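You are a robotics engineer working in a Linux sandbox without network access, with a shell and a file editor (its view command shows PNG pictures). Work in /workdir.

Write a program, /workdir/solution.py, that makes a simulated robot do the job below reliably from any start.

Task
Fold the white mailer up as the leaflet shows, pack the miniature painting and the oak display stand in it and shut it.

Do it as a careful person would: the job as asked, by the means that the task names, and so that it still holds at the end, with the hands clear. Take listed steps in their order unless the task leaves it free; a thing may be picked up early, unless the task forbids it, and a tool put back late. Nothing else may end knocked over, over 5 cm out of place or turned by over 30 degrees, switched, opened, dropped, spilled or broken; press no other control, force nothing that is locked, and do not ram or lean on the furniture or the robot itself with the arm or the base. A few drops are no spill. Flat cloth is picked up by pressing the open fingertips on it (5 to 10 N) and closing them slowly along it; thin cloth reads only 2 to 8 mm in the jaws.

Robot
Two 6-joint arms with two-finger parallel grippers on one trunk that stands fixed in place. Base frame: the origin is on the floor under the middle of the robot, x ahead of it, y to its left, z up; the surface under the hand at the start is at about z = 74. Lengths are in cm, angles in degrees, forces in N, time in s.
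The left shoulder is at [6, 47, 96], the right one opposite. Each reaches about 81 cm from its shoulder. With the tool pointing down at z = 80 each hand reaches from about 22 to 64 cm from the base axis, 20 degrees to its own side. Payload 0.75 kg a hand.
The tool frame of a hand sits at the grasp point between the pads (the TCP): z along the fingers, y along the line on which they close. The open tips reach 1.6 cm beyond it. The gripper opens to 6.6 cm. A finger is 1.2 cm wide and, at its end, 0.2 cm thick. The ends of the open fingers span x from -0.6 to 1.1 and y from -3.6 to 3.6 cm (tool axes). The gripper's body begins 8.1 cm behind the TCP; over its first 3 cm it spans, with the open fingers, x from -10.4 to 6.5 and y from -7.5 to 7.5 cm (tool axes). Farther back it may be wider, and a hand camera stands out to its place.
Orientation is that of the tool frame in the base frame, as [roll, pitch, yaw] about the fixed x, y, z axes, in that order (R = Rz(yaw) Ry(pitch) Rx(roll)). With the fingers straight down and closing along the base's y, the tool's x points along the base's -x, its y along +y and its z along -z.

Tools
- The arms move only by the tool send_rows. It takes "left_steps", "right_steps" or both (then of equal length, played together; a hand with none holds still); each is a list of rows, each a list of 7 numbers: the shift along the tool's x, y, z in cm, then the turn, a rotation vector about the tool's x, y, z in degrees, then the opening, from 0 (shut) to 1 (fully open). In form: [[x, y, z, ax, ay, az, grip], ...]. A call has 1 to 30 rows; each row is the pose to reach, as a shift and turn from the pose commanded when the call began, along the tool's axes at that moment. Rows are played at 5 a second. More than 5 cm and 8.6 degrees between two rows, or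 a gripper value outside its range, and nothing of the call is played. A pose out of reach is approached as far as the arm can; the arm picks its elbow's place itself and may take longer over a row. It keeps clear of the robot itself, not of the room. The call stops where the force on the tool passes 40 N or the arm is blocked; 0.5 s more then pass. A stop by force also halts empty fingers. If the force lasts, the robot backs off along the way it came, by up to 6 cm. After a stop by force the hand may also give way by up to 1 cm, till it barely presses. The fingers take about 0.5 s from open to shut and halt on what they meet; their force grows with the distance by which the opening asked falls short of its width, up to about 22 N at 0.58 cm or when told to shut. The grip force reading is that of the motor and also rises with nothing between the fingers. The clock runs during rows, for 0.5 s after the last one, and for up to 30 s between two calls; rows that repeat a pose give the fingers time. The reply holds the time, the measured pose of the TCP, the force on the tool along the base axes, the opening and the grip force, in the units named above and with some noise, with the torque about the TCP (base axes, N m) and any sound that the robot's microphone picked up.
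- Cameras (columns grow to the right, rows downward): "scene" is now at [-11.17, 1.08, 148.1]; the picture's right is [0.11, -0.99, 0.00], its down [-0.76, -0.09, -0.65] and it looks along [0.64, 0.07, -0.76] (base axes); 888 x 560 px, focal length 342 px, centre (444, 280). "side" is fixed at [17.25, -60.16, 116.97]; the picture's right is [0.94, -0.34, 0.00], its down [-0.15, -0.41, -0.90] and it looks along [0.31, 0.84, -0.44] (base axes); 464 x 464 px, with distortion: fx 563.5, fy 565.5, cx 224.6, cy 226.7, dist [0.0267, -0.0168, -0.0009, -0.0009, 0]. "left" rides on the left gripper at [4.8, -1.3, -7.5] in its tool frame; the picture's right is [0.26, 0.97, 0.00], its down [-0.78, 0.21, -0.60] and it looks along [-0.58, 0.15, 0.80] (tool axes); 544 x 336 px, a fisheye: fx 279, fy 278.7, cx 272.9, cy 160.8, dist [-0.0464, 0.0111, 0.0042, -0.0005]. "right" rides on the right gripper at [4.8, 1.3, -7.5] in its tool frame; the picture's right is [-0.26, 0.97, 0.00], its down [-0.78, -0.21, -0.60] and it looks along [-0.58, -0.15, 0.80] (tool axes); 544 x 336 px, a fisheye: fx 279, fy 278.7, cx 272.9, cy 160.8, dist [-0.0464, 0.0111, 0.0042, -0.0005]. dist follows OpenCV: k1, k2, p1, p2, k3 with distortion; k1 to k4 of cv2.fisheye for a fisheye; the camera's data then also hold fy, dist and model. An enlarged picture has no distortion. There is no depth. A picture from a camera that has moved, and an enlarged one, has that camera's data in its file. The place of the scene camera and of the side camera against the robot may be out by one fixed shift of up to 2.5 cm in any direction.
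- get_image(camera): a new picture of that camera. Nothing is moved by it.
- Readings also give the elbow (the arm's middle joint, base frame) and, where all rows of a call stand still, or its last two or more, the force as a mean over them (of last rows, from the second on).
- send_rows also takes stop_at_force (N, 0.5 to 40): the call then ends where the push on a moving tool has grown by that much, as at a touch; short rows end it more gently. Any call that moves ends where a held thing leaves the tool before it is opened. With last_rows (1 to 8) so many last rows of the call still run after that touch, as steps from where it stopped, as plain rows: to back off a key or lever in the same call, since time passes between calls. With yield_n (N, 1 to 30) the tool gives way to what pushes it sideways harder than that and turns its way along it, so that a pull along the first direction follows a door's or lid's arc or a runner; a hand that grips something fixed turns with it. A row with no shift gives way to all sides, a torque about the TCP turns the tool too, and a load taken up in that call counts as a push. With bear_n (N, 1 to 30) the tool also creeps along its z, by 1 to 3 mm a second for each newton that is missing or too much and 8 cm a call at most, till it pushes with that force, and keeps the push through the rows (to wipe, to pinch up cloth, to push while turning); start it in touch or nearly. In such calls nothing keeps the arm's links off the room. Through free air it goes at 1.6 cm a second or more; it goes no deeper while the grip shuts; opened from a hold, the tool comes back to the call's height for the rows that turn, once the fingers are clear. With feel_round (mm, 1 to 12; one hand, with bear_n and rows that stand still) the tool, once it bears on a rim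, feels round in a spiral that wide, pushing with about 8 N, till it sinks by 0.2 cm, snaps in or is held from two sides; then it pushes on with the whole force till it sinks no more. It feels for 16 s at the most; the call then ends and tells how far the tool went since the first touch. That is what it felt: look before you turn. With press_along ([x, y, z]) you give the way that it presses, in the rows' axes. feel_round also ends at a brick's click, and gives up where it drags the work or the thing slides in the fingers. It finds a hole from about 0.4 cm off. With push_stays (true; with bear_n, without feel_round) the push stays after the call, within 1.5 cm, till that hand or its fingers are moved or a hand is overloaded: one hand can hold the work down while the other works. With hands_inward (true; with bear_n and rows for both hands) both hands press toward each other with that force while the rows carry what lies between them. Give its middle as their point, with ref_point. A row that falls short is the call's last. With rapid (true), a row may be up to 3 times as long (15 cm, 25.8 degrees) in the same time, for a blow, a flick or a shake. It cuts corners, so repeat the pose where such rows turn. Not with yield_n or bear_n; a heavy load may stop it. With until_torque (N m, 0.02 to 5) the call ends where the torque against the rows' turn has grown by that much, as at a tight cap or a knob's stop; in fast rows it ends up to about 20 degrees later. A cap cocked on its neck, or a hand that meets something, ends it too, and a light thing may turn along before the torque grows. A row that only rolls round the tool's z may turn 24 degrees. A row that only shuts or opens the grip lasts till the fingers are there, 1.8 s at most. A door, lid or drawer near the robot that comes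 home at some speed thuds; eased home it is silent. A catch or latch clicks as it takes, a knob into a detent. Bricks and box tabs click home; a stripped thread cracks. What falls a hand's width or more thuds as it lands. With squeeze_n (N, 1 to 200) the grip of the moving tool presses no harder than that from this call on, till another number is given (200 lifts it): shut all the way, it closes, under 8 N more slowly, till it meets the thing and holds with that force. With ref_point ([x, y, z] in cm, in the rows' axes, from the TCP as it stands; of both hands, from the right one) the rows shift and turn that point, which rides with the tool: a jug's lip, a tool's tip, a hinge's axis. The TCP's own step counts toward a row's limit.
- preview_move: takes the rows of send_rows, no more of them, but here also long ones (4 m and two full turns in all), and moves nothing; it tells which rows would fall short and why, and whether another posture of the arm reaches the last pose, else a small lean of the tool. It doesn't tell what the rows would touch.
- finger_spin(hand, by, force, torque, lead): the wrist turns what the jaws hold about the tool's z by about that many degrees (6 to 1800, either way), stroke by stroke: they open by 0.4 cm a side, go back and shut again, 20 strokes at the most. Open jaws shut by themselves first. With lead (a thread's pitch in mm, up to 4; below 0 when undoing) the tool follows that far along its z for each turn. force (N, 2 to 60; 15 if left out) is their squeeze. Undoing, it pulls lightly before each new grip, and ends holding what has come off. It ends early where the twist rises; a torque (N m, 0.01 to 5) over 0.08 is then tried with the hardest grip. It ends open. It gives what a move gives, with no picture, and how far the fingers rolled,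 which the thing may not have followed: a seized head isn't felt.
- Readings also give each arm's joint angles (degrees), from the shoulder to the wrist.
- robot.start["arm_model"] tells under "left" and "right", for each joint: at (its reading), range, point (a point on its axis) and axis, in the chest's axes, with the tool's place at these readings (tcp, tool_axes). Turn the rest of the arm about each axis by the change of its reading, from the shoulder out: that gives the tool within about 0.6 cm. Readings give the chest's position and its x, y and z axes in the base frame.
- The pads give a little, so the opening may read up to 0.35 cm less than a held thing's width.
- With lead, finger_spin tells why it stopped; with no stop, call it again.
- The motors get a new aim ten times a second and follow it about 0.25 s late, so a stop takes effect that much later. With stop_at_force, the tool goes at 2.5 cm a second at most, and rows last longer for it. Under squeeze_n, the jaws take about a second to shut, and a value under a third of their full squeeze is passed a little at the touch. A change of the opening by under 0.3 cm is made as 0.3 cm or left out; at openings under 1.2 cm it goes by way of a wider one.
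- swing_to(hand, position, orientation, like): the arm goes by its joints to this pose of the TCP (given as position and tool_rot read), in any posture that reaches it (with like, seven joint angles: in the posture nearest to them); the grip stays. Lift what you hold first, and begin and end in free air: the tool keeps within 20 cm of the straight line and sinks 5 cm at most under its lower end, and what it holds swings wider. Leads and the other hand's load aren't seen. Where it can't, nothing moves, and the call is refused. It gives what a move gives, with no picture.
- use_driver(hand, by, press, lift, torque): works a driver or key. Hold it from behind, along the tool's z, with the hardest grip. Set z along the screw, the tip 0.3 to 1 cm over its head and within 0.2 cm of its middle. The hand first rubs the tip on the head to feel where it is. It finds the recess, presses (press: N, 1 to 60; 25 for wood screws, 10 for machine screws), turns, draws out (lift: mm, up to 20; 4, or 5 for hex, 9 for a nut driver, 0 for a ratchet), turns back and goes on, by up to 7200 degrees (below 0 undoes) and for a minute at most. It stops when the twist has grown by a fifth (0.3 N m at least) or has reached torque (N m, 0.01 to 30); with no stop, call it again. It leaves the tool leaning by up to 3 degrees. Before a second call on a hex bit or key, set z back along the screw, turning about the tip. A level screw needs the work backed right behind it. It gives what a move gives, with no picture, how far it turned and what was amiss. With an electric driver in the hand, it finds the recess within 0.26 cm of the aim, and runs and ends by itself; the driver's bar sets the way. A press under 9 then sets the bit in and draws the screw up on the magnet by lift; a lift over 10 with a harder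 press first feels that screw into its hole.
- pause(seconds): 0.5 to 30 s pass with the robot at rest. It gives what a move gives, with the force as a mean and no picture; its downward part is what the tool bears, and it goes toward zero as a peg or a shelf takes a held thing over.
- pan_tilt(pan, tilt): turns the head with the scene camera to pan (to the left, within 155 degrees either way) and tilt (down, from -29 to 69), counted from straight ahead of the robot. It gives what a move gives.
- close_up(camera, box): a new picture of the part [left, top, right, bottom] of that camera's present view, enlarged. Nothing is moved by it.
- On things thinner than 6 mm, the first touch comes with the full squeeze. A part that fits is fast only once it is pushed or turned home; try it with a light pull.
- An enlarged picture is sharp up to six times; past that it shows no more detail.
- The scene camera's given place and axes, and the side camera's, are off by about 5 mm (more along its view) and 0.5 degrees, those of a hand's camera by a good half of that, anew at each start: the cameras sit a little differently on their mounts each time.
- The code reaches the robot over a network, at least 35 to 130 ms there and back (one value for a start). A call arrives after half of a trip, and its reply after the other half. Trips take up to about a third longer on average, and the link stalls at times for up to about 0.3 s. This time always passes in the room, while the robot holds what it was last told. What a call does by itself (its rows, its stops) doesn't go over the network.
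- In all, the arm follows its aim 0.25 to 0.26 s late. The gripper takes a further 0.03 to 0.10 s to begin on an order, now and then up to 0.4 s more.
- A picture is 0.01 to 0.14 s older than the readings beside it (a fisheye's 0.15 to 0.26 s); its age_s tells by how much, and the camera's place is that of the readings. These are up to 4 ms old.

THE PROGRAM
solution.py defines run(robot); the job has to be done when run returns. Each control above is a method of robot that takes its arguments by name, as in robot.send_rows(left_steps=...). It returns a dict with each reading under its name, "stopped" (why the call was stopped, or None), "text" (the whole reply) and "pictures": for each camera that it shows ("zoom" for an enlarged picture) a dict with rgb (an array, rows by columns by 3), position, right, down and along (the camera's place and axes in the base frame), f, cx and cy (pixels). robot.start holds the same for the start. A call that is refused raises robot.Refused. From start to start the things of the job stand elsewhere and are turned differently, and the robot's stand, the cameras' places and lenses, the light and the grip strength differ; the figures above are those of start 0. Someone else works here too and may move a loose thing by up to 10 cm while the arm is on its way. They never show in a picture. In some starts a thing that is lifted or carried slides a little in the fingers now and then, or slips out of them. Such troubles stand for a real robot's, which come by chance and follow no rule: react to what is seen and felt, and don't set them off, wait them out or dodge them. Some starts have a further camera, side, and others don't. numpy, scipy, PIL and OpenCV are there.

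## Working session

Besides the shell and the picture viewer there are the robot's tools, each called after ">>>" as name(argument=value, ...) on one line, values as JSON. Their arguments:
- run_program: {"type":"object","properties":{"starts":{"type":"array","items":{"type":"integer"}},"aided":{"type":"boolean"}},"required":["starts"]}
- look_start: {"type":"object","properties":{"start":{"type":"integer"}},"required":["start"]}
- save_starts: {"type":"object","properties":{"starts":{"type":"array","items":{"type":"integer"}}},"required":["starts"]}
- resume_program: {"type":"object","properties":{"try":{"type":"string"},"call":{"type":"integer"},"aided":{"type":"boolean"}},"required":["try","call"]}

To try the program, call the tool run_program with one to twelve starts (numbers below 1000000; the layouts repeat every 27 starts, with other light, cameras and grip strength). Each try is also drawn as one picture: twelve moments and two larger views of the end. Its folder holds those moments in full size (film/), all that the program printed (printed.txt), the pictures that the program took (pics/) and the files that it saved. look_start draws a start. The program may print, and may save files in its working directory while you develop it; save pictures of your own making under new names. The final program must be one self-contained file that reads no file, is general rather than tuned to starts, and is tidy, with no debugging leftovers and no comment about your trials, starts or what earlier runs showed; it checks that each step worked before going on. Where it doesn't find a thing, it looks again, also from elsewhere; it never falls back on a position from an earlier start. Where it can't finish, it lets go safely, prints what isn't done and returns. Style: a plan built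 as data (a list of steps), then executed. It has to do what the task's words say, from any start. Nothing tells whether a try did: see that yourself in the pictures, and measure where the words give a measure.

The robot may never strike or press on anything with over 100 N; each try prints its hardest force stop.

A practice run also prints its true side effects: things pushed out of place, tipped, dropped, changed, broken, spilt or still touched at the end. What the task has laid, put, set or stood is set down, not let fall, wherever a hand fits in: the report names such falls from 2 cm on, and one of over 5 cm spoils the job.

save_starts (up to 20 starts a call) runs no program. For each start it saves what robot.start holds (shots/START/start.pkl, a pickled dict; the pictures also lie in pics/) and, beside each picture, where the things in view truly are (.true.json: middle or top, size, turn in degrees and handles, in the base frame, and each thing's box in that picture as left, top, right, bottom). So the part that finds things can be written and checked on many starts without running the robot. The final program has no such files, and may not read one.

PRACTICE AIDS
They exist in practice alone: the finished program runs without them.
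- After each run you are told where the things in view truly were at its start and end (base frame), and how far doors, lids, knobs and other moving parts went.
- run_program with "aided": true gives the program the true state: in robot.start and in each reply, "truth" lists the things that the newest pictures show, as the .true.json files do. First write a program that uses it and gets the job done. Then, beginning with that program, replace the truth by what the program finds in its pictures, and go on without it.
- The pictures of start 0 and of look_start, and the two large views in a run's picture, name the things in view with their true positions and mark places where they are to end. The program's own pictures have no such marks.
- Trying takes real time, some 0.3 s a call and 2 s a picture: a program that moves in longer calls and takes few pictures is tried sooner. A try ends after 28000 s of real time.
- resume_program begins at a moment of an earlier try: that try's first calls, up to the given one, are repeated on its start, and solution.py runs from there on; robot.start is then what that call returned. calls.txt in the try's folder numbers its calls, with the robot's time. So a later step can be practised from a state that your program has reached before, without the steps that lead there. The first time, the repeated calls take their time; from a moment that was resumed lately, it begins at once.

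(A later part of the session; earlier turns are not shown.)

View /workdir/start0/pics/000_scene.png

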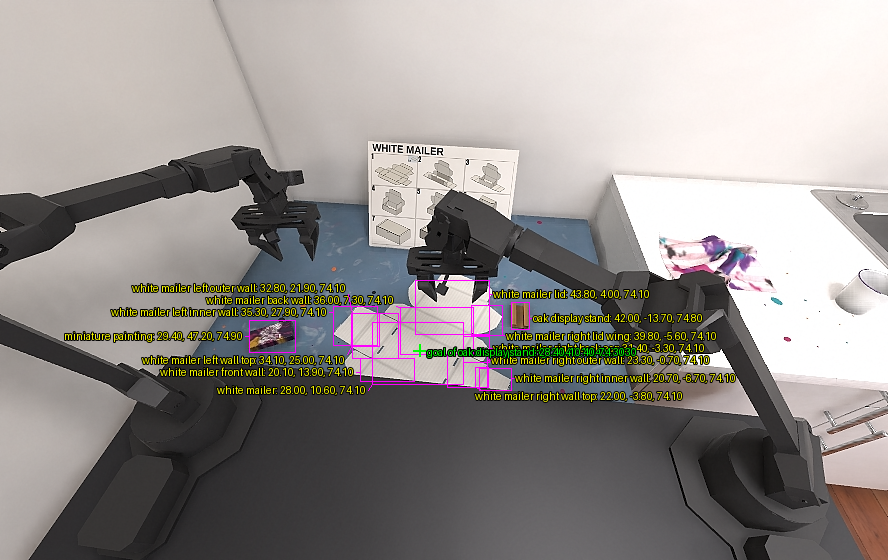

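```bash
cd /workdir; ls runs | tail -20; ls runs/059*; for d in runs/059*; do echo $d; tail -25 $d/log.txt | cut -c1-220; done; cat dev/sheet.py
```

```text
044_start4
045_start4
046_start4
047_start4
048_start4
049_start4
050_start4
051_start4
052_start4
053_start4
054_start4
055_start4
056_start4
057_start4
058_start4
059_start0
059_start1
059_start5
059_start6
060_start4
runs/059_start0:
calls.txt
ckpt.pkl
film
film.png
log.txt
pics
printed.txt
solution.py
trace.pkl

runs/059_start1:
calls.txt
ckpt.pkl
film
film.png
log.txt
pics
printed.txt
solution.py
trace.pkl

runs/059_start5:
calls.txt
ckpt.pkl
film
film.png
log.txt
pics
printed.txt
solution.py
trace.pkl

runs/059_start6:
calls.txt
ckpt.pkl
film
film.png
log.txt
pics
printed.txt
solution.py
trace.pkl
runs/059_start0
== begin
look scene [ 0.4   0.09 -0.62 -0.48 -0.71 -0.11] [  27.36   10.98 -112.42]  292/373
look left [ 0.03 -0.16  0.07 -2.11  1.98  3.81] [  26.96   10.65 -112.42]  74/321
look left [ 0.    0.25  0.08  0.41  0.04 -0.06] [  26.97   10.73 -112.58]  6/198
look left [ 0.08 -0.03  0.06 -0.29  0.13  0.35] [  26.94   10.76 -112.59]  41/260
look left [-0.05  0.42  0.02 -0.2  -0.45  0.2 ] [  27.3    10.51 -112.77]  133/249
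look right [-0.09 -0.73 -0.12 -2.42 -2.27  2.74] [  27.44   10.55 -112.64]  202/316
look right [-0.54  0.11  0.09 -0.27  0.85  0.57] [  27.43   10.5  -112.65]  77/264
look right [-0.17 -0.01  0.13  0.35  0.32  0.14] [  27.41   10.48 -112.67]  33/289
look right [-0.1   0.09  0.06  0.63  0.36  0.32] [  27.36   10.47 -112.75]  48/231
   box 28.0,10.6,-113 
== park
look scene [ 0.01 -0.   -0.01 -0.01 -0.01 -0.01] [  27.36   10.47 -112.75]  293/391
   box 28.0,10.6,-113 
== drag
  ! ["right hand out of reach, approached as far as the arm can: row 4 (row 4: the arm would meet the robot's body; short by 0.4 cm and 0.0 degrees)"]
FAILED out of reach
runs/059_start1
   box 33.8,8.2,-67 
== front
look left [-0.39  0.69 -0.13  0.06  0.14 -0.22] [ 33.98   7.8  -66.07] front=0~1 111/190
down l: [ 4.23 -5.31  0.64] miss0.4 gap 6.6 g0 F[-2. -0. 11.] box 33.8,8.2,-67 
close l: [ 4.21 -6.37  0.51] miss1.1 gap 5.37 g9 F[10. -5. 23.] box 33.5,8.0,-67 
roll l: [ 4.2  -6.01  1.05] miss1.1 gap 5.31 g9 F[-13.  -8.  24.] box 33.6,8.1,-67 f=51
back l: [ 4.21 -5.47  0.59] miss0.4 gap 6.6 g0 F[ 7. -0. 16.] box 33.9,8.1,-68 f=22
close l: [ 4.2  -5.85  0.55] miss0.6 gap 5.1 g7 F[ 1. -3.  7.] box 33.6,8.1,-67 
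roll l: [ 4.16 -5.65  0.97] miss0.8 gap 4.83 g8 F[-15.  -7.  16.] box 33.7,8.1,-67 f=74
back l: [ 4.16 -5.38  0.57] miss0.3 gap 6.57 g0 F[ 1.  1. 16.] box 33.9,8.2,-67 f=36
close l: [ 4.18 -5.93  0.52] miss0.7 gap 4.8 g0 F[-2. -2.  5.] box 33.4,8.0,-67 f=32
more l: [ 4.15 -5.79  0.49] miss0.6 gap 3.36 g3 F[-4. -2.  9.] box 33.5,8.1,-67 f=48
more l: [ 4.15 -5.77  0.51] miss0.5 gap 1.98 g5 F[-1. -2.  9.] box 33.5,8.1,-67 f=63
more l: [ 4.14 -5.72  0.52] miss0.5 gap 0.75 g8 F[-12.  -2.   8.] box 33.6,8.1,-67 f=75
roll l: [ 4.52 -5.17  1.28] miss1.1 gap 1.23 g22 F[-20. -11.  23.] box 33.9,7.9,-65 tilt3 b=3 f=117
held l: [ 4.32 -5.14  0.8 ] miss0.6 gap 0.24 g19 F[ 4.  2. 13.] box 33.8,8.1,-66 f=132
back l: [ 4.17 -5.06  0.49] miss0.3 gap 2.55 g1 F[-6.  0.  7.] box 33.6,8.1,-66 f=78
look scene [ 0.25 -0.22 -0.02  0.05 -0.    0.62] [ 33.77   8.02 -66.67] front=78~0 left wing=14~1 352/410
   box 33.5,8.2,-66 
== fork
look left [ 0.01 -0.06  0.03 -0.04 -0.05 -0.04] [ 33.77   8.02 -66.66]  3/122
track l: [-13.86  14.72   0.72] miss0.2 gap 6.6 g0 F[-7. -6.  8.] box 33.5,8.2,-66 
track l: [-12.57  14.84   0.66] miss0.4 gap 6.57 g0 F[-18.  -9.  19.] box 33.5,8.2,-66 
  ! ['stopped in row 3 (left hand): the force on the tool passed its limit at 40 N (the readings are from after the stop); the commanded pose is now the measured one']
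FAILED stopped in row 3 (left hand): the force on the tool passed its limit at 40 N (the readings are from after the stop); the commanded pose is now the measured one
runs/059_start5
== begin
look scene [ 1.81  0.1  -2.26  0.68  0.06  0.42] [ 32.61  14.88 -57.52]  325/410
look left [-0.19 -0.49  0.06  1.83 -0.32  0.12] [ 32.53  15.49 -57.54]  186/287
look left [-0.42 -0.35 -0.3  -0.32  0.4  -1.35] [ 32.43  15.75 -57.52]  157/200
look left [-0.17 -0.13 -0.25  0.82 -0.09 -0.22] [ 32.7   15.8  -57.56]  110/217
look left [-0.24 -0.27  0.04 -0.3  -0.29 -0.78] [ 32.55  16.04 -57.51]  156/205
look right [ 0.01  0.72  0.05  0.88  2.33 -3.72] [ 32.31  15.76 -57.83]  205/354
look right [ 0.04  0.51  0.08 -0.69  0.25 -1.24] [ 32.51  15.64 -57.34]  248/339
look right [ 0.13  0.14 -0.06  0.24 -0.13  0.71] [ 32.49  15.7  -57.4 ]  64/349
look right [-0.13  0.14 -0.18 -0.15  0.03 -0.61] [ 32.46  15.54 -57.37]  229/252
   box 32.6,15.1,-57 
== park
look scene [ 0.02 -0.   -0.02  0.02  0.    0.02] [ 32.46  15.55 -57.38]  326/410
   box 32.6,15.1,-57 
== drag
FAILED the right hand cannot reach [39.2  5.  75. ]
runs/059_start6
pinch l: [-6.46 10.53  9.4 ] miss0.9 gap 0.23 g14 F[ -7. -10.   5.] box 35.2,4.2,-82 LlidW=6 b=62
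half l: [-6.73  2.61 10.06] miss0.8 gap 0.2 g20 F[ 13.  13. -13.] r: [ 0.94 -0.99  0.45] miss0.3 gap 0.04 g0 F[ 5. -5. 19.] box 35.2,4.3,-81 b=107
left l: [-6.72  2.41 10.27] miss1.0 gap 0.2 g21 F[ 7.  8. -8.] box 34.2,4.2,-82 b=101 lid=4
over l: [-6.27 -2.17  7.34] miss1.2 gap 0.2 g21 F[ 5.  2. 10.] box 34.7,3.7,-83 b=136 lid=2
held l: [-6.51 -2.35  7.08] miss1.0 gap 0.23 g20 F[ 2. -1.  8.] box 34.7,3.9,-83 LbE=-5 b=138
back l: [-6.61  6.5  10.48] miss0.8 gap 0.2 g20 F[ -7. -11.   3.] box 34.6,4.1,-82 LbE=-1 b=81
look scene [-0.04 -0.02  0.01  0.01 -0.    0.02] [ 34.24   4.56 -81.84] back=81~0 lid=1~0 front=70~0 left back ear=-1~1 right back ear=-2~1 left wing=12~1 294/410
   box 34.6,4.1,-83 LlidW=11
== earsR
near r: [12.76  9.44  2.55] miss0.2 gap 0.0 g0 F[  7. -11.   7.] box 34.6,4.1,-82 
over r: [6.34 3.29 3.29] miss0.2 gap 0.0 g0 F[10. -9.  8.] box 34.6,4.1,-83 RbE=136 b=70
firm r: [6.34 3.29 3.29] miss0.2 gap 0.0 g0 F[10. -9.  8.] l: [-3.46 -2.06  0.74] miss0.5 gap 0.0 g16 F[1. 1. 8.] box 34.6,4.1,-83 
back r: [10.7   2.65  3.18] miss0.3 gap 0.0 g0 F[-5.  5. -9.] box 34.6,4.1,-83 RbE=83
near r: [13.14 -9.53  1.9 ] miss0.3 gap 0.0 g0 F[ 7. -7.  6.] box 34.6,4.1,-83 
over r: [ 6.27 -3.93  3.35] miss0.3 gap 0.0 g0 F[ 9. -7.  6.] box 34.6,4.1,-82 RfE=141 f=64
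firm r: [ 6.27 -3.93  3.35] miss0.3 gap 0.0 g0 F[ 9. -7.  6.] l: [-3.46 -2.06  0.74] miss0.5 gap 0.0 g16 F[1. 1. 7.] box 34.6,4.1,-82 
back r: [10.83 -3.    3.8 ] miss0.2 gap 0.0 g0 F[-8. 10. -9.] box 34.6,4.1,-82 RfE=86
look scene [ 0.01  0.03 -0.01  0.01  0.   -0.06] [ 34.25   4.49 -81.79] front=70~2 back=79~1 lid=1~2 right front ear=86~1 right back ear=85~0 152/406
   box 34.6,4.1,-82 
== earsL
near l: [-12.97   8.59   2.47] miss0.7 gap 0.0 g14 F[-8. -8.  9.] box 34.6,4.1,-82 
over l: [-6.37  3.1   3.33] miss0.2 gap 0.0 g15 F[-9. -8.  7.] box 34.6,4.1,-82 LbE=132
firm l: [-6.09  3.2   3.41] miss0.3 gap 0.0 g15 F[-10.  -7.   8.] r: [ 3.66 -1.94  0.4 ] miss0.3 gap 0.08 g0 F[ 2. -2. 16.] box 34.6,4.1,-82 LbE=136
back l: [-10.35   2.27   4.37] miss1.0 gap 0.0 g14 F[  9.   6. -11.] box 34.6,4.1,-82 LbE=84
FAILED the left hand cannot reach [22.5 18.5 78. ]
"""sheet.py RUN [pattern] [cols] [width] [slice] : contact sheet of a run's pictures -> tmp/a.png"""
import sys, glob, cv2, numpy as np, os
run=glob.glob(f'/workdir/runs/{int(sys.argv[1]):03d}_*')[0]
pat=sys.argv[2] if len(sys.argv)>2 else 'zoom'
cols=int(sys.argv[3]) if len(sys.argv)>3 else 3
w=int(sys.argv[4]) if len(sys.argv)>4 else 500
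fs=sorted(glob.glob(run+'/film/*.png')) if pat=='film' else sorted(f for p in pat.split(',') for f in glob.glob(f'{run}/pics/*{p}*.png') if not os.path.basename(f).startswith('000'))
if len(sys.argv)>5:
    fs=eval('fs['+sys.argv[5]+']') if ':' in sys.argv[5] else [fs[int(i)] for i in sys.argv[5].split(',')]
ims=[]
for f in fs:
    im=cv2.resize(cv2.imread(f),(w,int(w*560/888)),interpolation=cv2.INTER_AREA)
    cv2.putText(im,os.path.basename(f)[:-4],(3,14),0,0.5,(0,0,255),1); ims.append(im)
while len(ims)%cols: ims.append(np.zeros_like(ims[0]))
cv2.imwrite('/workdir/tmp/a.png',np.vstack([np.hstack(ims[i:i+cols]) for i in range(0,len(ims),cols)]))
print(len(fs))
```

```bash
cd /workdir; sed -n 12,75p runs/059_start6/log.txt | cut -c1-190; echo; sed -n 12,42p runs/059_start1/log.txt | cut -c1-190
```

```text
== park
look scene [-0.01  0.01  0.   -0.01 -0.02 -0.  ] [ 36.23  13.35 -92.5 ]  397/410
   box 36.6,13.0,-93 
== drag
look scene [ 0.01 -0.01 -0.04  0.09 -0.04  0.05] [ 33.59   1.94 -89.68]  400/410
   box 33.8,1.5,-90 
== sideL
look left [ 0.09 -0.02  0.1  -0.03  0.07 -1.01] [ 33.75   1.96 -88.74] left inner=0~1 104/179
down l: [-15.6    0.04   0.71] miss0.4 gap 6.32 g2 F[-7. -7. 17.] box 33.8,1.5,-90 
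  ! ['stopped in row 4 (left hand): the force on the tool passed its limit at 40 N (the readings are from after the stop); the commanded pose is now the measured one']
close l: [-19.06   0.06   0.49] miss0.0 gap 5.58 g1 F[-1. -2.  2.] box 33.9,1.7,-90 
roll l: [-16.42   0.11   0.88] miss1.0 gap 3.74 g0 F[-20.  -9.  13.] box 33.9,1.6,-90 
back l: [-15.4    0.34   0.71] miss0.6 gap 6.28 g0 F[ 9.  8. -2.] box 34.1,0.6,-90 
close l: [-16.15   0.36   0.6 ] miss0.7 gap 4.76 g0 F[-11.  -6.  18.] box 34.1,0.7,-90 
roll l: [-16.21   0.11   0.88] miss0.9 gap 3.63 g0 F[-17.  -7.  10.] box 33.9,0.8,-90 
back l: [-15.39   0.33   0.71] miss0.6 gap 6.24 g0 F[ 9.  8. -2.] box 33.9,0.7,-90 
close l: [-16.24   0.35   0.6 ] miss0.8 gap 4.37 g4 F[-9. -5. 19.] box 33.9,0.8,-90 
roll l: [-16.23   0.15   0.9 ] miss0.9 gap 3.78 g0 F[-16.  -7.  11.] box 33.7,0.9,-90 
back l: [-15.47   0.38   0.73] miss0.6 gap 6.28 g0 F[10.  8. -4.] box 33.7,0.6,-90 
close l: [-16.22   0.41   0.6 ] miss0.8 gap 5.3 g5 F[-18.  -8.  20.] box 33.8,0.7,-90 
roll l: [-16.2    0.22   0.87] miss0.9 gap 3.9 g0 F[-17.  -6.  10.] box 33.6,0.8,-89 
back l: [-15.43   0.37   0.75] miss0.6 gap 6.32 g0 F[10.  8. -4.] box 33.8,0.0,-90 
close l: [-16.27   0.35   0.57] miss0.8 gap 4.17 g0 F[-7. -4. 17.] box 33.8,0.0,-89 
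roll l: [-16.19   0.23   0.89] miss0.9 gap 3.78 g0 F[-17.  -6.  11.] box 33.7,0.1,-89 
back l: [-15.42   0.42   0.75] miss0.6 gap 6.32 g1 F[ 9.  8. -2.] box 33.7,-0.2,-89 
close l: [-16.15   0.38   0.58] miss0.7 gap 4.37 g0 F[-7. -4. 19.] box 33.8,-0.2,-89 
roll l: [-16.23   0.09   0.88] miss0.9 gap 3.67 g0 F[-16.  -7.   9.] box 33.5,0.0,-89 
back l: [-15.48   0.37   0.75] miss0.6 gap 6.24 g0 F[10.  8. -3.] box 33.6,-0.3,-89 
look scene [ 0.42  1.42  0.01  0.01  0.   -0.56] [ 33.39   0.55 -88.21] left inner=-1~1 175/410
   box 33.6,-0.3,-89 
== sideR
look right [ 0.33  0.6   0.04  0.29 -0.3   0.18] [ 33.22   0.1  -88.46] right inner=0~1 111/190
down r: [15.6  0.2  0.4] miss0.2 gap 6.32 g0 F[ 7. -6.  8.] box 33.6,-0.3,-89 
close r: [16.15  0.25  0.29] miss0.6 gap 5.58 g8 F[14. -7. 25.] box 33.7,-0.2,-89 
roll r: [15.93  0.48  0.63] miss0.7 gap 5.38 g8 F[16. -6. 20.] box 33.8,0.0,-89 Rin=51
back r: [15.71  0.24  0.38] miss0.3 gap 6.32 g0 F[-10.  10.  -6.] box 33.8,0.0,-89 Rin=21
look scene [-0.34 -0.41 -0.03  0.05 -0.03  0.19] [ 33.56   0.5  -88.63] right inner=22~1 386/410
   box 33.8,0.0,-89 
== drag2
look scene [-0.01  0.03  0.01  0.06 -0.01  0.02] [ 33.61   7.93 -67.74] left inner=-0~1 right inner=23~1 338/410
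   box 33.9,7.6,-68 
== wing
look left [ 0.19  0.01 -0.05 -0.5   0.35 -0.68] [ 33.52   7.76 -67.02] left wing=2~2 178/375
down l: [-7.68 17.71  0.78] miss0.5 gap 5.69 g1 F[-10.  -7.  11.] box 33.9,7.6,-68 
close l: [-8.38 17.76  0.63] miss0.7 gap 4.88 g8 F[-20. -11.  27.] box 33.9,7.7,-68 
roll l: [-7.91 17.93  0.89] miss0.7 gap 4.6 g9 F[-20.  -9.  22.] box 34.1,7.6,-68 LlidW=38
back l: [-7.75 17.87  0.8 ] miss0.6 gap 5.73 g0 F[10.  8.  1.] box 34.1,7.5,-69 LlidW=13
   box 34.1,7.5,-69 
== front
look left [-0.12  0.15  0.   -0.1   0.19  0.24] [ 33.66   7.61 -67.3 ] front=-0~1 108/189
down l: [ 4.   -5.05  0.78] miss0.5 gap 6.59 g0 F[-11.  -1.  10.] box 34.1,7.5,-69 
close l: [ 3.99 -5.98  0.62] miss0.8 gap 5.66 g9 F[-17.  -3.  26.] box 34.0,7.4,-69 
roll l: [ 4.14 -5.78  0.79] miss0.7 gap 5.58 g9 F[-19.  -9.  24.] box 34.0,7.4,-69 f=52
back l: [ 4.2  -5.39  0.66] miss0.4 gap 6.55 g0 F[-1.  1. 17.] box 34.3,7.5,-68 f=22
close l: [ 4.19 -5.94  0.65] miss0.7 gap 5.19 g4 F[-16.  -3.   8.] box 34.0,7.2,-69 
roll l: [ 4.23 -5.62  1.12] miss0.9 gap 3.98 g7 F[-14.  -7.  12.] box 34.1,7.4,-69 f=88
back l: [ 4.18 -5.26  0.64] miss0.4 gap 6.59 g0 F[ 9.  1. 14.] box 34.3,7.6,-69 f=42
close l: [ 4.11 -5.49  0.63] miss0.4 gap 5.23 g0 F[-17.  -2.   6.] box 34.1,7.6,-69 
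more l: [ 4.11 -5.48  0.61] miss0.4 gap 3.74 g1 F[-5. -1. 20.] box 34.2,7.6,-69 f=44
more l: [ 4.14 -5.51  0.63] miss0.4 gap 2.22 g1 F[-9. -2.  8.] box 34.1,7.6,-69 f=61
more l: [ 4.13 -5.59  0.63] miss0.5 gap 0.59 g3 F[-8. -1. 10.] box 34.1,7.5,-69 f=77
more l: [ 4.16 -5.54  0.63] miss0.4 gap 0.31 g10 F[-8. -4.  9.] box 34.1,7.5,-69 f=80
roll l: [ 4.28 -5.25  0.73] miss0.5 gap 1.01 g6 F[-8. -6. 17.] box 34.2,7.6,-69 f=124
held l: [ 4.12 -5.12  0.69] miss0.4 gap 0.23 g19 F[16.  7. -1.] box 34.2,7.8,-69 f=135

== park
look scene [-0.01 -0.   -0.01 -0.01 -0.01 -0.  ] [ 36.38  16.65 -71.36]  397/410
   box 36.4,16.6,-71 
== drag
look scene [-0.02 -0.    0.02 -0.06 -0.08 -0.02] [ 33.49   1.49 -88.91]  387/410
   box 33.7,1.2,-88 
== sideL
look left [ 0.03 -0.19 -0.02  0.17 -0.23 -1.03] [ 33.75   1.59 -88.13] left inner=0~1 97/173
down l: [-15.63   0.12   0.63] miss0.4 gap 6.36 g3 F[-8. -7. 17.] box 33.7,1.2,-88 
close l: [-16.06   0.14   0.51] miss0.6 gap 5.28 g10 F[-13.  -9.  26.] box 33.7,1.3,-88 
roll l: [-15.84   0.06   1.  ] miss0.8 gap 5.25 g8 F[-17. -10.  27.] box 33.7,1.3,-88 Lin=52
back l: [-15.63   0.18   0.61] miss0.4 gap 6.27 g1 F[6. 6. 3.] box 33.7,1.2,-88 Lin=22
look scene [ 0.16  0.15 -0.   -0.01 -0.05  0.94] [ 33.54   1.44 -89.07] left inner=23~1 383/410
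   box 33.7,1.2,-88 
== sideR
look right [-0.15  0.42  0.07  0.18  0.42  0.15] [ 33.7    1.05 -89.17] right inner=1~1 77/168
down r: [15.62 -0.05  0.25] miss0.1 gap 6.3 g0 F[ 5. -7.  9.] box 33.7,1.2,-88 
close r: [16.22 -0.05  0.11] miss0.7 gap 5.4 g9 F[11. -6. 26.] box 33.7,1.2,-88 
roll r: [16.01 -0.07  0.34] miss0.5 gap 5.37 g9 F[ 18. -11.  22.] box 33.8,1.3,-88 Rin=52
back r: [15.77  0.02  0.22] miss0.2 gap 6.27 g0 F[-10.  10.  -3.] box 33.8,1.4,-88 Rin=22
look scene [ 0.04 -0.53 -0.   -0.02 -0.05 -0.01] [ 33.67   1.57 -89.16] right inner=22~1 395/410
   box 33.8,1.4,-88 
== drag2
look scene [ 0.02  0.   -0.01  0.04 -0.    0.06] [ 33.46   8.4  -67.04] left inner=22~1 right inner=23~1 352/410
   box 33.5,8.4,-66 
== wing
look left [ 0.19 -0.32 -0.33  0.57 -0.53 -0.9 ] [ 33.69   8.47 -66.34] left wing=1~2 162/361
down l: [-7.9  17.66  0.56] miss0.3 gap 5.7 g1 F[-8. -7. 12.] box 33.5,8.4,-66 
close l: [-8.32 17.68  0.41] miss0.5 gap 4.65 g4 F[-17. -10.  27.] box 33.5,8.4,-66 
roll l: [-8.19 17.6   0.69] miss0.5 gap 4.62 g8 F[-22. -12.  26.] box 33.6,8.3,-67 LlidW=39
back l: [-7.78 17.83  0.53] miss0.3 gap 5.7 g0 F[11.  8.  2.] box 33.8,8.2,-67 LlidW=14
```

```bash
cd /workdir; ls runs/052_start4 runs/058_start4; cut -c1-200 runs/052_start4/printed.txt | head -60; cut -c1-200 runs/058_start4/printed.txt | head -40
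```

```text
runs/052_start4:
calls.txt
ckpt.pkl
film
film.png
pics
printed.txt
solution.py
trace.pkl

runs/058_start4:
calls.txt
ckpt.pkl
film
film.png
pics
printed.txt
solution.py
trace.pkl
resumed after square 630.5 630.5
== brace
near r: [8.81 1.25 1.77] miss0.2 gap 3.0 g0 F[13. -8.  6.] box 36.9,4.0,-86 LbE=81 LfE=82 RbE=85 RfE=89 Rin=23 b=83 f=73
in r: [8.58 3.62 2.02] miss0.5 gap 3.0 g0 F[ 14. -10.   7.] box 36.9,4.0,-86 LbE=81 LfE=82 RbE=85 RfE=89 Rin=23 b=83 f=88
pinch r: [9.16 4.2  2.  ] miss0.4 gap 0.2 g25 F[12. -7.  7.] box 37.1,4.2,-84 LbE=81 LfE=82 RbE=93 RfE=89 Rin=23 b=81 f=89
pulled r: [9.18 4.15 1.87] miss0.7 gap 0.22 g25 F[ 7. -2.  6.] box 37.1,4.2,-84 LbE=81 LfE=82 RbE=93 RfE=89 Rin=23 b=83 f=90
alone r: [8.95 4.03 1.82] miss0.6 gap 0.2 g25 F[ 5. -1.  4.] box 37.0,4.4,-84 LfE=82 LlidW=14 RbE=92 RfE=89 Rin=23 b=84 f=90 lid=1
   box 36.8,4.5,-84 LfE=82 LlidW=14 RbE=92 RfE=89 Rin=23 b=84 f=90 lid=1
== upL
up 0 l: [-19.51  -1.72   3.85] miss0.2 gap 0.0 g21 F[-3. -2. -9.] box 36.7,4.6,-84 LbE=81 LfE=82 Lin=39 Lout=4 Ltop=7 RbE=92 RfE=89 Rin=23 b=84
up 3 l: [-16.06  -1.67   7.19] miss0.2 gap 0.0 g21 F[-4. -1. -8.] box 36.7,4.6,-83 LbE=81 LfE=82 Lin=52 LlidW=14 Lout=20 Ltop=13 RbE=92 RfE=89 b=84
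up 6 l: [-11.68  -1.56   9.67] miss0.3 gap 0.0 g21 F[-9. -7.  2.] box 36.6,4.6,-83 LbE=82 LfE=87 Lin=52 LlidW=14 Lout=50 Ltop=12 RbE=93 RfE=89 b=84
up 9 l: [-6.35 -1.4   9.74] miss0.4 gap 0.0 g21 F[-10.  -6.   4.] box 36.5,4.5,-82 LbE=88 LfE=89 Lin=48 LlidW=14 Lout=84 Ltop=10 RbE=93 RfE=89 b=84
off l: [-21.    -1.76   7.48] miss0.2 gap 0.0 g20 F[ 6. 10. -9.] box 36.5,4.5,-82 Lin=27 Lout=39 Ltop=1 RbE=93 RfE=89 Rin=23 b=84 f=90 lid=1
   box 36.5,4.6,-82 Lin=27 Lout=39 Ltop=1 RbE=93 RfE=89 Rin=23 b=84 f=90 lid=1
== rollL
side 13 l: [-6.62 -1.17  6.38] miss0.3 gap 4.19 g0 F[-11.  -6.   5.] box 36.4,4.5,-82 LbE=90 LfE=90 Lin=51 LlidW=14 Lout=90 Ltop=51 RbE=94 RfE=90 b=84
side 16 l: [-6.39 -1.24  4.64] miss0.3 gap 3.53 g0 F[-9. -5.  6.] box 36.4,4.5,-82 LbE=89 LfE=89 Lin=53 LlidW=14 Lout=86 Ltop=77 RbE=93 RfE=90 b=84
side 19 l: [-6.54 -1.05  3.02] miss0.3 gap 3.25 g0 F[-8. -5.  6.] box 36.4,4.6,-82 LbE=89 LfE=89 Lin=58 Lout=88 Ltop=90 RbE=93 RfE=90 b=84 f=90
side 22 l: [-6.42 -0.98  1.58] miss0.3 gap 3.25 g0 F[-10.  -4.   6.] box 36.4,4.6,-82 LbE=90 LfE=89 Lin=66 Lout=89 Ltop=90 RbE=93 RfE=89 b=84 f=90
squeeze l: [-9.21 -0.91  1.53] miss0.4 gap 0.9 g16 F[14.  5.  0.] box 36.4,4.7,-83 LbE=90 LfE=90 Lin=110 Lout=90 Ltop=70 RbE=92 RfE=89 Rin=23 b=84
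down l: [-9.2  -0.89  1.47] miss0.5 gap 0.87 g18 F[-14.  -8.  23.] box 36.4,4.7,-83 LbE=90 LfE=90 Lin=106 Lout=90 Ltop=74 RbE=92 RfE=89 Rin=23 b=84
   box 36.4,4.7,-83 LbE=90 LfE=90 Lin=102 Lout=90 Ltop=79 RbE=92 RfE=89 Rin=23 b=84
== letgo
  ! ['heard: click, click']
unclamped r: [8.67 3.59 1.78] miss0.5 gap 3.0 g0 F[-4.  3. -1.] box 36.4,4.7,-83 LbE=90 LfE=90 Lin=101 Lout=90 Ltop=80 RbE=85 RfE=89 Rin=23 b=84
off r: [9.02 1.34 9.51] miss0.3 gap 3.0 g0 F[  3.   0. -10.] box 36.4,4.7,-83 LbE=90 LfE=90 Lin=101 LlidW=14 Lout=90 Ltop=80 RbE=85 RfE=89 b=87 f=90 lid=1
   box 36.4,4.7,-83 LbE=90 LfE=90 Lin=101 LlidW=14 Lout=90 Ltop=80 RbE=85 RfE=89 b=87 f=90 lid=1
== upR
up 0 r: [19.2  -1.82  3.99] miss0.2 gap 0.0 g17 F[ 5. -2. -9.] box 36.5,4.6,-83 LbE=90 LfE=90 Lin=101 LlidW=14 Lout=90 Ltop=80 RfE=89 Rin=42 Rout=3 Rtop=8 b=87 f=90
up 3 r: [15.85 -1.5   7.48] miss0.4 gap 0.0 g18 F[ 2. -0. -9.] box 36.5,4.6,-83 LbE=90 LfE=90 Lin=101 LlidW=14 Lout=90 Ltop=80 RfE=89 Rin=49 Rout=24 Rtop=12 b=87 f=90
up 6 r: [11.53 -1.34  9.75] miss0.5 gap 0.0 g17 F[ 10. -10.   6.] box 36.4,4.6,-83 LbE=90 LfE=90 Lin=101 Lout=90 Ltop=80 RbE=85 RfE=89 Rin=48 Rout=54 Rtop=11 f=90
up 9 r: [ 6.23 -1.64  9.91] miss0.4 gap 0.0 g18 F[ 12. -10.   4.] box 36.4,4.6,-83 LbE=90 LfE=90 Lin=101 Lout=90 Ltop=80 RbE=90 RfE=90 Rin=38 Rout=90 Rtop=7 f=90
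off r: [21.16 -1.94  7.53] miss0.2 gap 0.0 g17 F[-7. 12. -8.] box 36.4,4.6,-83 LbE=90 LfE=90 Lin=101 LlidW=14 Lout=90 Ltop=80 Rin=24 Rout=43 Rtop=1 b=87 f=90
   box 36.4,4.6,-83 LbE=90 LfE=90 Lin=101 LlidW=14 Lout=90 Ltop=80 Rin=24 Rout=43 Rtop=1 b=87 f=90
== rollR
side 13 r: [ 6.39 -1.28  6.47] miss0.5 gap 4.06 g0 F[ 14. -10.   5.] box 36.4,4.6,-84 LbE=90 LfE=90 Lin=101 Lout=90 Ltop=80 RbE=90 RfE=90 Rin=51 Rout=90 Rtop=45 f=90
side 16 r: [ 6.24 -1.38  4.6 ] miss0.5 gap 3.6 g1 F[13. -8.  5.] box 36.4,4.6,-84 LbE=90 LfE=90 Lin=101 Lout=90 Ltop=80 RbE=89 RfE=89 Rin=51 Rout=88 Rtop=76 f=90
side 19 r: [ 6.49 -1.13  3.08] miss0.2 gap 3.11 g1 F[15. -8.  6.] box 36.4,4.6,-84 LbE=90 LfE=90 Lin=101 Lout=90 Ltop=80 RbE=90 RfE=90 Rin=51 Rout=90 Rtop=95 f=90
side 22 r: [ 6.38 -0.88  1.82] miss0.4 gap 3.19 g2 F[16. -9.  8.] box 36.4,4.6,-84 LbE=90 LfE=90 Lin=101 LlidW=14 Lout=90 Ltop=80 RbE=89 RfE=89 Rin=55 Rout=89 Rtop=98 f=90
squeeze r: [ 8.61 -1.04  1.75] miss0.5 gap 1.97 g18 F[-8.  4. -1.] box 36.3,4.5,-84 LbE=90 LfE=90 Lin=101 LlidW=14 Lout=90 Ltop=80 RbE=89 RfE=90 Rin=82 Rout=89 Rtop=84 f=90
squeeze r: [ 9.12 -1.03  1.83] miss0.3 gap 0.88 g15 F[-11.   8.  -8.] box 36.3,4.5,-84 LbE=90 LfE=90 Lin=101 LlidW=14 Lout=90 Ltop=80 RbE=90 RfE=90 Rin=109 Rout=90 Rtop=71 f=90
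down r: [ 9.06 -0.9   1.73] miss0.5 gap 0.85 g20 F[ 26. -17.  24.] box 36.4,4.5,-84 LbE=90 LfE=90 Lin=101 LlidW=14 Lout=90 Ltop=80 RbE=90 RfE=90 Rin=103 Rout=90 Rtop=77 f=90
   box 36.4,4.5,-84 LbE=90 LfE=90 Lin=101 LlidW=14 Lout=90 Ltop=80 RbE=90 RfE=90 Rin=101 Rout=90 Rtop=80 f=90
== out
open r: [ 8.78 -0.7   1.75] miss0.6 gap 2.46 g0 F[-13.   8.  -8.] box 36.4,4.5,-84 LbE=90 LfE=90 Lin=101 LlidW=14 Lout=90 Ltop=80 RbE=90 RfE=90 Rin=100 Rout=90 Rtop=80 f=90
out r: [10.91 -4.88 11.02] miss0.4 gap 6.59 g0 F[-15.   9.  -5.] box 36.4,4.5,-84 LbE=90 LfE=90 Lin=101 LlidW=14 Lout=90 Ltop=80 RfE=90 Rin=100 Rout=90 Rtop=80 b=88 f=90
open l: [-9.38 -0.96  1.17] miss0.6 gap 2.46 g0 F[ 0.  2. -8.] box 36.4,4.5,-84 LbE=90 LfE=90 Lin=100 LlidW=14 Lout=90 Ltop=79 RfE=90 Rin=100 Rout=90 Rtop=80 f=90
out l: [-11.08  -4.9   10.82] miss0.4 gap 6.59 g0 F[12.  6. -6.] box 36.4,4.5,-84 LbE=90 LfE=90 Lin=100 LlidW=14 Lout=90 Ltop=79 RbE=90 RfE=90 Rin=100 Rout=90 Rtop=80
look scene [ 0.27  0.01  0.    0.01  0.   -0.07] [ 36.67   4.94 -84.3 ] front=91~1 back=90~1 lid=-1~1 140/221
   box 36.4,4.5,-84 LbE=90 LfE=90 Lin=100 LlidW=14 Lout=90 Ltop=79 Rout=90 Rtop=80
resumed after wings 983.9 986.0
== shut
look right [ 0.1   0.5  -0.03 -0.03  0.01  0.12] [ 36.72   4.77 -83.73] lid=-1~1 tuck=47~1 left wing=98~2 right wing=96~2 74/201
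on side r: [8.98 1.12 6.37] miss0.2 gap 0.0 g0 F[ 2. -2. 13.] box 36.6,4.7,-83 LbE=90 Lin=99 LlidW=96 Ltop=80 Rin=100 RlidW=98 Rout=90 Rtop=80 b=90 f=90 tuck=48
cup l: [-1.5   4.58 14.25] miss0.3 gap 5.1 g1 F[-1.  4.  7.] box 36.6,4.7,-83 lid=11 tuck=73
cup l: [-1.38  2.06 13.51] miss0.4 gap 4.56 g1 F[ 7. 10. -2.] box 36.6,4.7,-83 Lout=90 lid=30 tuck=94
cup l: [-1.27 -0.14 12.05] miss0.5 gap 3.74 g2 F[ 1. -1.  1.] box 36.6,4.7,-83 LfE=90 lid=46 tuck=110
cup l: [-1.29 -1.21 10.88] miss0.5 gap 3.51 g5 F[ 4. -0.  8.] box 36.6,4.7,-84 RlidW=94 lid=56 tuck=116
cup l: [-1.28 -1.56 10.34] miss0.5 gap 3.44 g3 F[4. 1. 8.] box 36.6,4.7,-84 lid=61 tuck=117
cup l: [-1.33 -1.87  9.57] miss0.5 gap 3.85 g3 F[5. 3. 6.] box 36.6,4.7,-84 lid=66 tuck=112
press l: [-1.42 -1.8   8.99] miss0.1 gap 4.23 g1 F[-2. -1. -7.] box 36.6,4.7,-84 lid=71 tuck=103
press l: [-1.46 -1.81  8.81] miss0.1 gap 5.05 g1 F[-1. -0. -6.] box 36.6,4.7,-84 lid=73
press l: [-1.36 -2.06  8.35] miss0.2 gap 6.59 g0 F[-4. -0. -3.] box 36.6,4.7,-84 lid=76 tuck=100
press l: [-1.54 -2.41  7.12] miss0.3 gap 6.59 g0 F[2. 2. 8.] box 36.6,4.7,-84 lid=86 tuck=94
press l: [-1.53 -2.55  6.37] miss0.3 gap 6.59 g0 F[-5. -4. 10.] box 36.6,4.7,-84 lid=91 tuck=88
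press l: [-1.53 -2.53  6.36] miss0.2 gap 6.59 g0 F[-5. -5.  7.] box 36.6,4.7,-84 
off l: [-1.43 -2.33 13.84] miss0.2 gap 6.59 g0 F[-1.  0. -8.] box 36.6,4.7,-84 
   box 36.6,4.7,-84 RfE=90
```

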